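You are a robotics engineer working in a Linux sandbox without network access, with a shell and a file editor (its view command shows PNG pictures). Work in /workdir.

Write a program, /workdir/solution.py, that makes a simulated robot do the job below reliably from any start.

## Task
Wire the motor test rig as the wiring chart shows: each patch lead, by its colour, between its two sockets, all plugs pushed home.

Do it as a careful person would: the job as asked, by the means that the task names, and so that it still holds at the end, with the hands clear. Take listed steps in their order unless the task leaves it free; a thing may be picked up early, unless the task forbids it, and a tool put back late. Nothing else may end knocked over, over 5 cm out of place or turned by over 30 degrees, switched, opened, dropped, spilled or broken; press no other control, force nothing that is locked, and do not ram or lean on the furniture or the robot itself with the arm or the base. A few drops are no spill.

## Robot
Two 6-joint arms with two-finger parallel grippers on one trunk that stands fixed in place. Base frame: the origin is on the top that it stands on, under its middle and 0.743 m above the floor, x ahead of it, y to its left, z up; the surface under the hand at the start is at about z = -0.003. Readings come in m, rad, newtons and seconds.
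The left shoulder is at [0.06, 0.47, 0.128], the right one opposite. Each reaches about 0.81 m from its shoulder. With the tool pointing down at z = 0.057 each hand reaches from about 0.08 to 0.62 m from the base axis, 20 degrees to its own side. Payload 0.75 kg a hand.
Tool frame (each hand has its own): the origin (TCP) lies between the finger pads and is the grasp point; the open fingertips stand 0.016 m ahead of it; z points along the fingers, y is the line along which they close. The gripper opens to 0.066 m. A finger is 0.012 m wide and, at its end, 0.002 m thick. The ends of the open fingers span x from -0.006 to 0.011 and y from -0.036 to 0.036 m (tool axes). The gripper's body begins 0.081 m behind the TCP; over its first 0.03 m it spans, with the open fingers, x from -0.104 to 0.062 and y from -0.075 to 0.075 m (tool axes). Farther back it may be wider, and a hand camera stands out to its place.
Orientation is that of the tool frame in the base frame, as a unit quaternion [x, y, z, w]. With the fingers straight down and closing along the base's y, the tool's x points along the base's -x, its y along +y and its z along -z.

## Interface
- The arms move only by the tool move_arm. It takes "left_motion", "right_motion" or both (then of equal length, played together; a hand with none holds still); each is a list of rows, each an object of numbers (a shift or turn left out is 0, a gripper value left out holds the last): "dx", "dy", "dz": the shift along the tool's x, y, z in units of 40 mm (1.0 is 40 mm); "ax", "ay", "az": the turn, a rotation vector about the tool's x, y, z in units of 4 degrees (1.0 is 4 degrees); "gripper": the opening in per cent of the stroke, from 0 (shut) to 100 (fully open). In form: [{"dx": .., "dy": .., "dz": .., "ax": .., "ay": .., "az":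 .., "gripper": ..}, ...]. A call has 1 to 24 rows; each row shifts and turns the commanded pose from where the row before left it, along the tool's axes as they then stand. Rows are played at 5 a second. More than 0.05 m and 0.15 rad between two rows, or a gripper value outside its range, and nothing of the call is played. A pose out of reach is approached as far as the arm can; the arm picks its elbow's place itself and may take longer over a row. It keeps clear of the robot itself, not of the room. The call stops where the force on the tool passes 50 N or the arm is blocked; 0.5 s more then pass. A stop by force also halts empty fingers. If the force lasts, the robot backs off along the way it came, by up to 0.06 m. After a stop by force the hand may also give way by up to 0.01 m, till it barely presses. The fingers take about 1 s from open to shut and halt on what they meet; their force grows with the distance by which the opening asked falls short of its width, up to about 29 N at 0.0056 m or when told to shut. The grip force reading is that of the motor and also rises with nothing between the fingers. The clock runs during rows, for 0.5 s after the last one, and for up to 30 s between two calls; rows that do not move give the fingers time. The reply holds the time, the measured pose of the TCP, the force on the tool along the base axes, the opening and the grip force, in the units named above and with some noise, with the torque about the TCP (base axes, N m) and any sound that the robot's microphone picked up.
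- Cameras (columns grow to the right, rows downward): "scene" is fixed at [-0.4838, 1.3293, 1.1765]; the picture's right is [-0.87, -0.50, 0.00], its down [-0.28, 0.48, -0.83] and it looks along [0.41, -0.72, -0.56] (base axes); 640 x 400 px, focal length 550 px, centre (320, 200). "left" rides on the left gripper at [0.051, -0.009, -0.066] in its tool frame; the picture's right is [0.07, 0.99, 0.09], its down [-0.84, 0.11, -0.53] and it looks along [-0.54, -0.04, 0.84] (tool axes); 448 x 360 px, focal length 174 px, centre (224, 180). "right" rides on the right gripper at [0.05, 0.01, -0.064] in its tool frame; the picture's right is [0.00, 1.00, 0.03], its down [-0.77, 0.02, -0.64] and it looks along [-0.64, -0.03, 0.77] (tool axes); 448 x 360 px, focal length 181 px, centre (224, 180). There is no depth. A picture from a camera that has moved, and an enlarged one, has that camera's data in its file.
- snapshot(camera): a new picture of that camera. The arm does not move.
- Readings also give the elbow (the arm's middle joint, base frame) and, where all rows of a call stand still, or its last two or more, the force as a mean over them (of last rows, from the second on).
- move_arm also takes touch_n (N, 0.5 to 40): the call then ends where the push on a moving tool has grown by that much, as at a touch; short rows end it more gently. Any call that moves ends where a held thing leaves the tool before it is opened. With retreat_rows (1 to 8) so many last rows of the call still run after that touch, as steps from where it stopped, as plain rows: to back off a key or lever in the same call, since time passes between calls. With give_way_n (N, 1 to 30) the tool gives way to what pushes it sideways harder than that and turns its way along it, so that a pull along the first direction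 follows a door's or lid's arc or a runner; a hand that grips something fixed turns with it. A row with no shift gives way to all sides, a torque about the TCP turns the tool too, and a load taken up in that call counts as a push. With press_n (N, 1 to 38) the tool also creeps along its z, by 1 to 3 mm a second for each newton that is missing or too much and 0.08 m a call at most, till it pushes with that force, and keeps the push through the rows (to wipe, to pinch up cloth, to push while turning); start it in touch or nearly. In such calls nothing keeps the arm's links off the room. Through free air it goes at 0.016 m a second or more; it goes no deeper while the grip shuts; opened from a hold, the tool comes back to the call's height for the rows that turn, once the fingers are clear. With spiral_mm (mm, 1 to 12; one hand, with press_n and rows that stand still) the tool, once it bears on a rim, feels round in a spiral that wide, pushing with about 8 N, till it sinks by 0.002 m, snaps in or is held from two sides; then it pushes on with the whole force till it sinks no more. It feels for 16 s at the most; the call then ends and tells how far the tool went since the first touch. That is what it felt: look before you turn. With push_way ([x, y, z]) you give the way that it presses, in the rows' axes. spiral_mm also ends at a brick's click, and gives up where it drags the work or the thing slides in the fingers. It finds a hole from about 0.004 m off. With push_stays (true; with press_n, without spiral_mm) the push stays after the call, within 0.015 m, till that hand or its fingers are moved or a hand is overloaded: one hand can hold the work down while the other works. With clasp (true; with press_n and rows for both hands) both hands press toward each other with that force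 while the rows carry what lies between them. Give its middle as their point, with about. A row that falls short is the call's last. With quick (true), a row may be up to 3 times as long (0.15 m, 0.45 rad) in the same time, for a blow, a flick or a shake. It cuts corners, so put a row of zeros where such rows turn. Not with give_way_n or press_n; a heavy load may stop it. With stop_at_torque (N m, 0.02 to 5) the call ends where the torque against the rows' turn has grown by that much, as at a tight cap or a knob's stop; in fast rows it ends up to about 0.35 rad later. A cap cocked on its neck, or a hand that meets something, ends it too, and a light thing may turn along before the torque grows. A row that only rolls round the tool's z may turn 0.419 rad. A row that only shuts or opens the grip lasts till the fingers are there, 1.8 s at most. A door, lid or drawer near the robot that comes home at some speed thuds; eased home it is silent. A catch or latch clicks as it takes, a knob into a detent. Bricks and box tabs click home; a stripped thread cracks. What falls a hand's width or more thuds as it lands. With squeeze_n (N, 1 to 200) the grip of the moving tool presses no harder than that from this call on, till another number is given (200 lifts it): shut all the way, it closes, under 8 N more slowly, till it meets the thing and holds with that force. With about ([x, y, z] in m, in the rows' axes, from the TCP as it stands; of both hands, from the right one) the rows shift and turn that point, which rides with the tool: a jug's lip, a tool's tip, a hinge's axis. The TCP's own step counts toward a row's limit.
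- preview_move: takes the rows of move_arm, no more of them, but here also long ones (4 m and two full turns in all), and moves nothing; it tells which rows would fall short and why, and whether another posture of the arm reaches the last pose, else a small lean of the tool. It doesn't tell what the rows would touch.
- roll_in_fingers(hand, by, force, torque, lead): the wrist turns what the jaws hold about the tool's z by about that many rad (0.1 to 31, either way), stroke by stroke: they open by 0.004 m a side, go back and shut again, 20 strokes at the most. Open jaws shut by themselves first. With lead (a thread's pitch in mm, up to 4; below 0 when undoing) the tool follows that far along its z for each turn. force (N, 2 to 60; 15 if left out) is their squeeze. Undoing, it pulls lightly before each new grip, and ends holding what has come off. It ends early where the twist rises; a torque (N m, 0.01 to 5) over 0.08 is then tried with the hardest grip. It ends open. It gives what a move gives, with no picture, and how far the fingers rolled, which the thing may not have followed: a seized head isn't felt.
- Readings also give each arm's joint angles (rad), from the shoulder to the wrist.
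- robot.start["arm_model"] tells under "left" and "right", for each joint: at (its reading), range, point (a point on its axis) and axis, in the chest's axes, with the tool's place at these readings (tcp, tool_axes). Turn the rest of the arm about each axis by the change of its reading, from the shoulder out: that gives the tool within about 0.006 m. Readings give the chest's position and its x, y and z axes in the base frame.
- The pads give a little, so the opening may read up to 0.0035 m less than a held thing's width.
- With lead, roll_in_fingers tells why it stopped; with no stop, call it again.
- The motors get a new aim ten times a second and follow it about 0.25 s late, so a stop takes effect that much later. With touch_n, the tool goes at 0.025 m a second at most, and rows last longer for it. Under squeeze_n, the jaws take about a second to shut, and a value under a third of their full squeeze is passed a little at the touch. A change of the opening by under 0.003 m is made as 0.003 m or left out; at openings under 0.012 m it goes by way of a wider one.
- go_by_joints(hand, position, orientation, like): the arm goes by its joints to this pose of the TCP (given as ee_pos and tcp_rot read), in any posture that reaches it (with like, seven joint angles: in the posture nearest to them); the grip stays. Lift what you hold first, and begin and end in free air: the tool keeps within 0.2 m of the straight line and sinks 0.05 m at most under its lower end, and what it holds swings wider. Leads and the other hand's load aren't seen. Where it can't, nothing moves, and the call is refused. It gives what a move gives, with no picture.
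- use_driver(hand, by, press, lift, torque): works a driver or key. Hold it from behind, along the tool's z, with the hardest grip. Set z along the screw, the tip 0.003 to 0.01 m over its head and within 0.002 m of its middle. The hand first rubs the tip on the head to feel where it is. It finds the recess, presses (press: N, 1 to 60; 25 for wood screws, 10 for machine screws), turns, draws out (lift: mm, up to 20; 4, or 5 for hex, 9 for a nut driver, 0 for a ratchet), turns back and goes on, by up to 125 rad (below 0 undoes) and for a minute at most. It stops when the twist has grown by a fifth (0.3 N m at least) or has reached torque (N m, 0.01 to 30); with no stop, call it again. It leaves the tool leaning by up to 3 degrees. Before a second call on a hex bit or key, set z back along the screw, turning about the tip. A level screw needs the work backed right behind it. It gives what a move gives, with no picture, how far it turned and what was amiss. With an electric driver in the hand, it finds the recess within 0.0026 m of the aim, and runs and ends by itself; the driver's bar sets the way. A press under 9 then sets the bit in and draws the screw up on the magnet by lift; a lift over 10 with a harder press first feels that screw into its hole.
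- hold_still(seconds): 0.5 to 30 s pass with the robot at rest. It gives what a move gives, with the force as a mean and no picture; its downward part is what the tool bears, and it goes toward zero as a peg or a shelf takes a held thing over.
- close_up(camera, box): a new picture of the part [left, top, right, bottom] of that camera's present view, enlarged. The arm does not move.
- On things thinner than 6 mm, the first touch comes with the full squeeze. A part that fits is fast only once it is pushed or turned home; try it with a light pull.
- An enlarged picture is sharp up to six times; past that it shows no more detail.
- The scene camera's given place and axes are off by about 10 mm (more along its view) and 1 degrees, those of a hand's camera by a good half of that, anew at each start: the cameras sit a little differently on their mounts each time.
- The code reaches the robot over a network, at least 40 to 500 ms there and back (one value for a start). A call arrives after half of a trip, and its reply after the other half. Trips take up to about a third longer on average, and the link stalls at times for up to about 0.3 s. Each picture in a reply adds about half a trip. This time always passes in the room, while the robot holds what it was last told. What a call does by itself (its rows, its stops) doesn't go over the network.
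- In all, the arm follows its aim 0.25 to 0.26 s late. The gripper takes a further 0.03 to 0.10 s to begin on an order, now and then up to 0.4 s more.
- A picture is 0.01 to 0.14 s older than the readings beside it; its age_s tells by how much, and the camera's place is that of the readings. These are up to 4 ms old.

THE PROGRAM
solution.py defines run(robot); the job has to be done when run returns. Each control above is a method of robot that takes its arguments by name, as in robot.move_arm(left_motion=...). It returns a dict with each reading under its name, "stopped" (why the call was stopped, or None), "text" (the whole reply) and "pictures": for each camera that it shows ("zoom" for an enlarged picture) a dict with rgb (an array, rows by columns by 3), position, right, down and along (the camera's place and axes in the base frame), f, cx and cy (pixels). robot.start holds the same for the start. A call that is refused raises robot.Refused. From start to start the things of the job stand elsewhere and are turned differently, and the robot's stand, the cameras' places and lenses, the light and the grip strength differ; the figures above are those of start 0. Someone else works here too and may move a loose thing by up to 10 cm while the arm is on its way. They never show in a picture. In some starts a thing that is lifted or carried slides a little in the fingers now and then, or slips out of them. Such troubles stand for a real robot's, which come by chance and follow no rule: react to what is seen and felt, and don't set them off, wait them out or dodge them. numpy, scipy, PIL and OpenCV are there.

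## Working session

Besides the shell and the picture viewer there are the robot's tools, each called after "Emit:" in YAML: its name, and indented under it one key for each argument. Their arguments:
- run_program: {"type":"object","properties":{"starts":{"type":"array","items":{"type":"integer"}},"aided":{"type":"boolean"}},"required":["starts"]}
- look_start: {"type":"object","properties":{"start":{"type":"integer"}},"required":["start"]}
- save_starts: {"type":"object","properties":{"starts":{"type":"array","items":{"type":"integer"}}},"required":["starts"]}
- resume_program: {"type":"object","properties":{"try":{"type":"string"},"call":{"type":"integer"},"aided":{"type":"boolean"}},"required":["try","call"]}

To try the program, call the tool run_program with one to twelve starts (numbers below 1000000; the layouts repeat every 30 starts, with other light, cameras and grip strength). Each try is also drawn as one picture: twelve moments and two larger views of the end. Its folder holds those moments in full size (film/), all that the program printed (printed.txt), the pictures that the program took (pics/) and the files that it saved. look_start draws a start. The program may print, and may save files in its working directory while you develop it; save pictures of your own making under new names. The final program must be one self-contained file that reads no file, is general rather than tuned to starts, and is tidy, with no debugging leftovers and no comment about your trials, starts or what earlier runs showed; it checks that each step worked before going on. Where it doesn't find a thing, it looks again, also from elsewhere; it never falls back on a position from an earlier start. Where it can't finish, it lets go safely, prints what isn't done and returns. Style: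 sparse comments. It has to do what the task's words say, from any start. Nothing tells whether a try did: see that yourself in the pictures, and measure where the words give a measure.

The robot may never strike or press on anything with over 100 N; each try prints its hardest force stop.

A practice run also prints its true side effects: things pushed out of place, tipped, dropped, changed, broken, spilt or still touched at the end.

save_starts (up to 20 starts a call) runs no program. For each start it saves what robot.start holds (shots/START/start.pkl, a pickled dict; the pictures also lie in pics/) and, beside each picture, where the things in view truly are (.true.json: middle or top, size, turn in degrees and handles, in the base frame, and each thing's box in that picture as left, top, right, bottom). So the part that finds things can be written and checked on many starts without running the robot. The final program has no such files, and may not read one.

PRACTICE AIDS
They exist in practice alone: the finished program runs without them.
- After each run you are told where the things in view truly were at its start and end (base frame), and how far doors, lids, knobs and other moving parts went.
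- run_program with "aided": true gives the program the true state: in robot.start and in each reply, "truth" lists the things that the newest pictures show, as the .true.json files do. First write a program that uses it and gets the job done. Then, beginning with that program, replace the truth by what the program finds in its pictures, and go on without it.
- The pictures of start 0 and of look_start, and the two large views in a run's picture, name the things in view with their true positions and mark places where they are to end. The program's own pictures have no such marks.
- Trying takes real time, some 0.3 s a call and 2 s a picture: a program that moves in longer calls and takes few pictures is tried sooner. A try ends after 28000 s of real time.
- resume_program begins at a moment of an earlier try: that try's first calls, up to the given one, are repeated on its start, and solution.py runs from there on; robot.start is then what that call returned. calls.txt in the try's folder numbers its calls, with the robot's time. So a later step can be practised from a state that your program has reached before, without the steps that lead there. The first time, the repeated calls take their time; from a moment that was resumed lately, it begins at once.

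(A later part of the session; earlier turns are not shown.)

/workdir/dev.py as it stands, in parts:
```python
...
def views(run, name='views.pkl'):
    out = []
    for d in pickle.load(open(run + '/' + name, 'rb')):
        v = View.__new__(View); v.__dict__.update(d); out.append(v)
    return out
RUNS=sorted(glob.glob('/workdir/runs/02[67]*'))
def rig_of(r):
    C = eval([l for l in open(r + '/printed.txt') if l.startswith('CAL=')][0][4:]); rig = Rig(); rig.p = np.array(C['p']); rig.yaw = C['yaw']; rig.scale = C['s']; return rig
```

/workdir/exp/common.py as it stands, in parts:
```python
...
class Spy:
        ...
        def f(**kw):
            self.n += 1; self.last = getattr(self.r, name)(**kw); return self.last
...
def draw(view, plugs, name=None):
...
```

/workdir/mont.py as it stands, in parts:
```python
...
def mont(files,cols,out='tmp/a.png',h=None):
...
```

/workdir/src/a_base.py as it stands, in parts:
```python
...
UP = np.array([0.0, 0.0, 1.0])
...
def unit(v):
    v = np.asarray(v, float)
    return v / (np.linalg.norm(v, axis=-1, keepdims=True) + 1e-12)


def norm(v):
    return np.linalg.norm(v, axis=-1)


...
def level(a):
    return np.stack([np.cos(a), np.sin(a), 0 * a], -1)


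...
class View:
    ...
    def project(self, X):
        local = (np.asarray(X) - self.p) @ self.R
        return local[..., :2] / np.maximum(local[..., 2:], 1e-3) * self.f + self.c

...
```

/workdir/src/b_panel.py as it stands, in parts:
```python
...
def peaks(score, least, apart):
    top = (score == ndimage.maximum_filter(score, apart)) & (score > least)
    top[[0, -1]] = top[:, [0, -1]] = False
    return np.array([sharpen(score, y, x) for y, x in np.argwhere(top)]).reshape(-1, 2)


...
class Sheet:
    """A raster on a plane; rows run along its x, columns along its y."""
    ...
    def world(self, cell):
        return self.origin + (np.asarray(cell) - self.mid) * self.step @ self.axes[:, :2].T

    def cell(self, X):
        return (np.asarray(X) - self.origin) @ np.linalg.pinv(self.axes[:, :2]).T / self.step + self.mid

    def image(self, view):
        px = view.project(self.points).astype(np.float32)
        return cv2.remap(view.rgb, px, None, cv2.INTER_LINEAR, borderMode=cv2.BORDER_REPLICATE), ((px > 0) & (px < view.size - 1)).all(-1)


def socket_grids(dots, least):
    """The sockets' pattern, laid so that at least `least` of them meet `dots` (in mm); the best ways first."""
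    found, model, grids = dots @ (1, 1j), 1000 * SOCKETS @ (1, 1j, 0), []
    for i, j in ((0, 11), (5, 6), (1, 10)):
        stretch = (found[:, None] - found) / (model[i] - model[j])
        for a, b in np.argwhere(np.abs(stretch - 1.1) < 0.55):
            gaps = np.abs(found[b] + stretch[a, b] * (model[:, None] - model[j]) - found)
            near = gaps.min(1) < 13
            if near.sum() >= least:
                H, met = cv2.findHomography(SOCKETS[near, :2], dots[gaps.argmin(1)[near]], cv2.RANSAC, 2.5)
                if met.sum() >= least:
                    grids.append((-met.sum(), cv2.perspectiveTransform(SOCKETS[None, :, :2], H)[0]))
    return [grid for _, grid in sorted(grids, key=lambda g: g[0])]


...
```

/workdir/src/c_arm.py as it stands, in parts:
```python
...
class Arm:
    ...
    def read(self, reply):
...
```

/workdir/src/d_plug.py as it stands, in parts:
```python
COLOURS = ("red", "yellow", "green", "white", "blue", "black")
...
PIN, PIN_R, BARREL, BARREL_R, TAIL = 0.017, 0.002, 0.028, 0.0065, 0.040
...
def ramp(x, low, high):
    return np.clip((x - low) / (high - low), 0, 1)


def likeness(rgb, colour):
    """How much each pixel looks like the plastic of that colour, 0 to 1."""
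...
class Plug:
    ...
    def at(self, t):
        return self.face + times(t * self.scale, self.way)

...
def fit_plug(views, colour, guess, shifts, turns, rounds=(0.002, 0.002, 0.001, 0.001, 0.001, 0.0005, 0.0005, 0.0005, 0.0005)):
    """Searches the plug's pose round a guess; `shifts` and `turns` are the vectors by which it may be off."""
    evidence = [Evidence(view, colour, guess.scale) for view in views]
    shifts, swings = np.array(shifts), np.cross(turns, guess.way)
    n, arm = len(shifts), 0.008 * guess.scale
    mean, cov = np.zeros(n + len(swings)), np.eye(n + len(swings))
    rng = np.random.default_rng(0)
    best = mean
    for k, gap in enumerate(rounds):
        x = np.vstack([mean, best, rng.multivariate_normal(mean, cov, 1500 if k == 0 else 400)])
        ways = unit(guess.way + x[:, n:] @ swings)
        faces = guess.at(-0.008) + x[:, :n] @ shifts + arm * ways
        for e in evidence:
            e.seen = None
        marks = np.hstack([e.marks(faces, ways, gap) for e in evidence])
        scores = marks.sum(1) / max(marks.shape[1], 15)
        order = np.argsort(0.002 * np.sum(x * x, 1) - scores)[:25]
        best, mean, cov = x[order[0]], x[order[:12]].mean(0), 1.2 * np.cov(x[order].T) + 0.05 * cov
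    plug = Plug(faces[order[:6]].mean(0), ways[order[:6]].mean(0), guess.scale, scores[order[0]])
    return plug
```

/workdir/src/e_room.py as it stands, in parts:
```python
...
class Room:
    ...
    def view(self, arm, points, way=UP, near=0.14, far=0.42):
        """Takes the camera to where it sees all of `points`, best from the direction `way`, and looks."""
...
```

```bash
cd /workdir && sed -i 's/grids.append((-met.sum(), /grids.append((-int(met.sum()), /' src/b_panel.py && python3 - <<'E'
s=open('src/d_plug.py').read()
s=s.replace('''    plug = Plug(faces[order[:6]].mean(0), ways[order[:6]].mean(0), guess.scale, scores[order[0]])
    return plug
''','''    return Plug(faces[order[:6]].mean(0), ways[order[:6]].mean(0), guess.scale, scores[order[0]])


def barrels(view, colour, centre, scale):
    """Places and directions on the level of `centre` at which the picture shows something like a plug's barrel."""
    sheet = Sheet(centre, np.eye(3) * scale, (0.16, 0.16), 0.001)
    rgb, inside = sheet.image(view)
    like = likeness(rgb, colour)
    ways, cells, scores = level(np.arange(18) * np.pi / 18), np.moveaxis(np.mgrid[-17:18, -17:18, 0:1], 0, -1)[:, :, 0], []
    for way in ways:
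        along, across = cells @ way, cells @ np.cross(UP, way)
        strips = [ramp(np.abs(along), 13, 12) * ramp(np.abs(across - k), 2.3, 1.3) for k in (-9.5, -3.5, 3.5, 9.5)]
        left, a, b, right = [cv2.filter2D(like, -1, strip / strip.sum()) for strip in strips]
        scores.append((np.minimum(a, b) - (left + right) / 2) * inside)
    scores = np.array(scores)
    found = sorted(np.round(peaks(scores.max(0), 0.2, 13)).astype(int), key=lambda c: -scores[:, c[0], c[1]].max())
    return [(sheet.world(cell), ways[scores[:, cell[0], cell[1]].argmax()]) for cell in found[:8]]


def fit_lying(view, colour, mid, way, scale):
    side = np.cross(UP, way)
    fits = [fit_plug([view], colour, Plug(mid + 0.015 * scale * w, w, scale),
                     [0.003 * way, 0.0012 * side, 0.002 * unit(view.p - mid)], [0.1 * UP, 0.04 * side]) for w in (way, -way)]
    return max(fits, key=lambda plug: plug.score), min(f.score for f in fits)
''')
open('src/d_plug.py','w').write(s)
E
cat > tmp/t.py <<'E'
from dev import *
exec(open('exp/common.py').read())
good={c:[] for c in COLOURS}; bad={c:[] for c in COLOURS}; ims=[]
for r in RUNS:
    rig=rig_of(r); V=[v for v in views(r) if v.tag=='survey']
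    T={(t['name'].split()[0],tuple(t['centre'])) for v in V for t in v.truth if 'plug' in t['name']}
    best={t:0 for t in T}
    for v in V:
        for c in COLOURS:
            for mid,way in barrels(v,c,v.X+UP*BARREL_R*rig.scale,rig.scale):
                pl,other=fit_lying(v,c,mid,way,rig.scale)
                m=[t for t in T if t[0]==c and norm(pl.at(-.0115)-t[1])<0.007]
                if m:
                    if pl.score>(best[m[0]] or (0,))[0]: best[m[0]]=(pl.score,other,pl.way[1]*np.sign(rig.p[1]-pl.face[1]))
                elif pl.score>0.36:
                    bad[c].append(round(float(pl.score),2)); x,y=np.clip(v.project(pl.at(-.01)).astype(int),80,v.size-80); im=draw(v,[pl])[y-80:y+80,x-80:x+80].copy(); cv2.putText(im,'%s %.2f'%(c,pl.score),(2,12),0,.45,(0,0,255)); ims.append(im)
    for t,b in best.items(): good[t[0]].append('%.2f/%.2f%s'%(b[0],b[1],'!'*int(b[2]<0)) if b else 'MISS')
for c in COLOURS: print(c,*sorted(good[c]))
mont(ims,10)
E
time ./py tmp/t.py
```

```text
red 0.55/0.41 0.55/0.43 0.59/0.40 0.59/0.45 0.60/0.44 0.61/0.28 0.62/0.46 0.63/0.46 0.64/0.47 0.67/0.49 0.67/0.61 0.69/0.49 0.69/0.50 0.71/0.59
yellow 0.48/0.37 0.48/0.42 0.49/0.40 0.50/0.40 0.50/0.40 0.51/0.45 0.52/0.40 0.52/0.41 0.52/0.46 0.53/0.45 0.53/0.45 0.54/0.43 0.56/0.44 0.59/0.44
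green 0.53/0.38 0.56/0.42 0.57/0.38 0.57/0.40 0.57/0.40 0.59/0.42 0.59/0.45 0.60/0.44 0.62/0.44 0.62/0.45 0.62/0.46 0.64/0.48 0.69/0.47 0.69/0.48
white 0.50/0.45 0.54/0.46 0.55/0.47 0.55/0.49 0.57/0.46 0.62/0.53 0.62/0.53 0.63/0.52 0.63/0.53 0.64/0.54 0.68/0.51 0.69/0.53 0.70/0.56 0.75/0.41
blue 0.59/0.49 0.63/0.50 0.63/0.51 0.63/0.51 0.64/0.51 0.64/0.61 0.65/0.50 0.65/0.53 0.66/0.53 0.67/0.53 0.68/0.55 0.69/0.51 0.70/0.54 0.75/0.53
black 0.57/0.46 0.62/0.48 0.65/0.46 0.72/0.53
real	6m51.663s
user	6m39.768s
sys	0m12.242s
```

View /workdir/tmp/a.png

```text
read_image /workdir/tmp/a.png failed: ret.returncode=1, ret.stderr=b'convert: the picture is 1600x4800 pixels; each side may be at most 4096\n'
```

```bash
cd /workdir && python3 -c "
import cv2
i=cv2.imread('tmp/a.png'); cv2.imwrite('tmp/a.png',i[:1280])"
```

```text
(no output)
```

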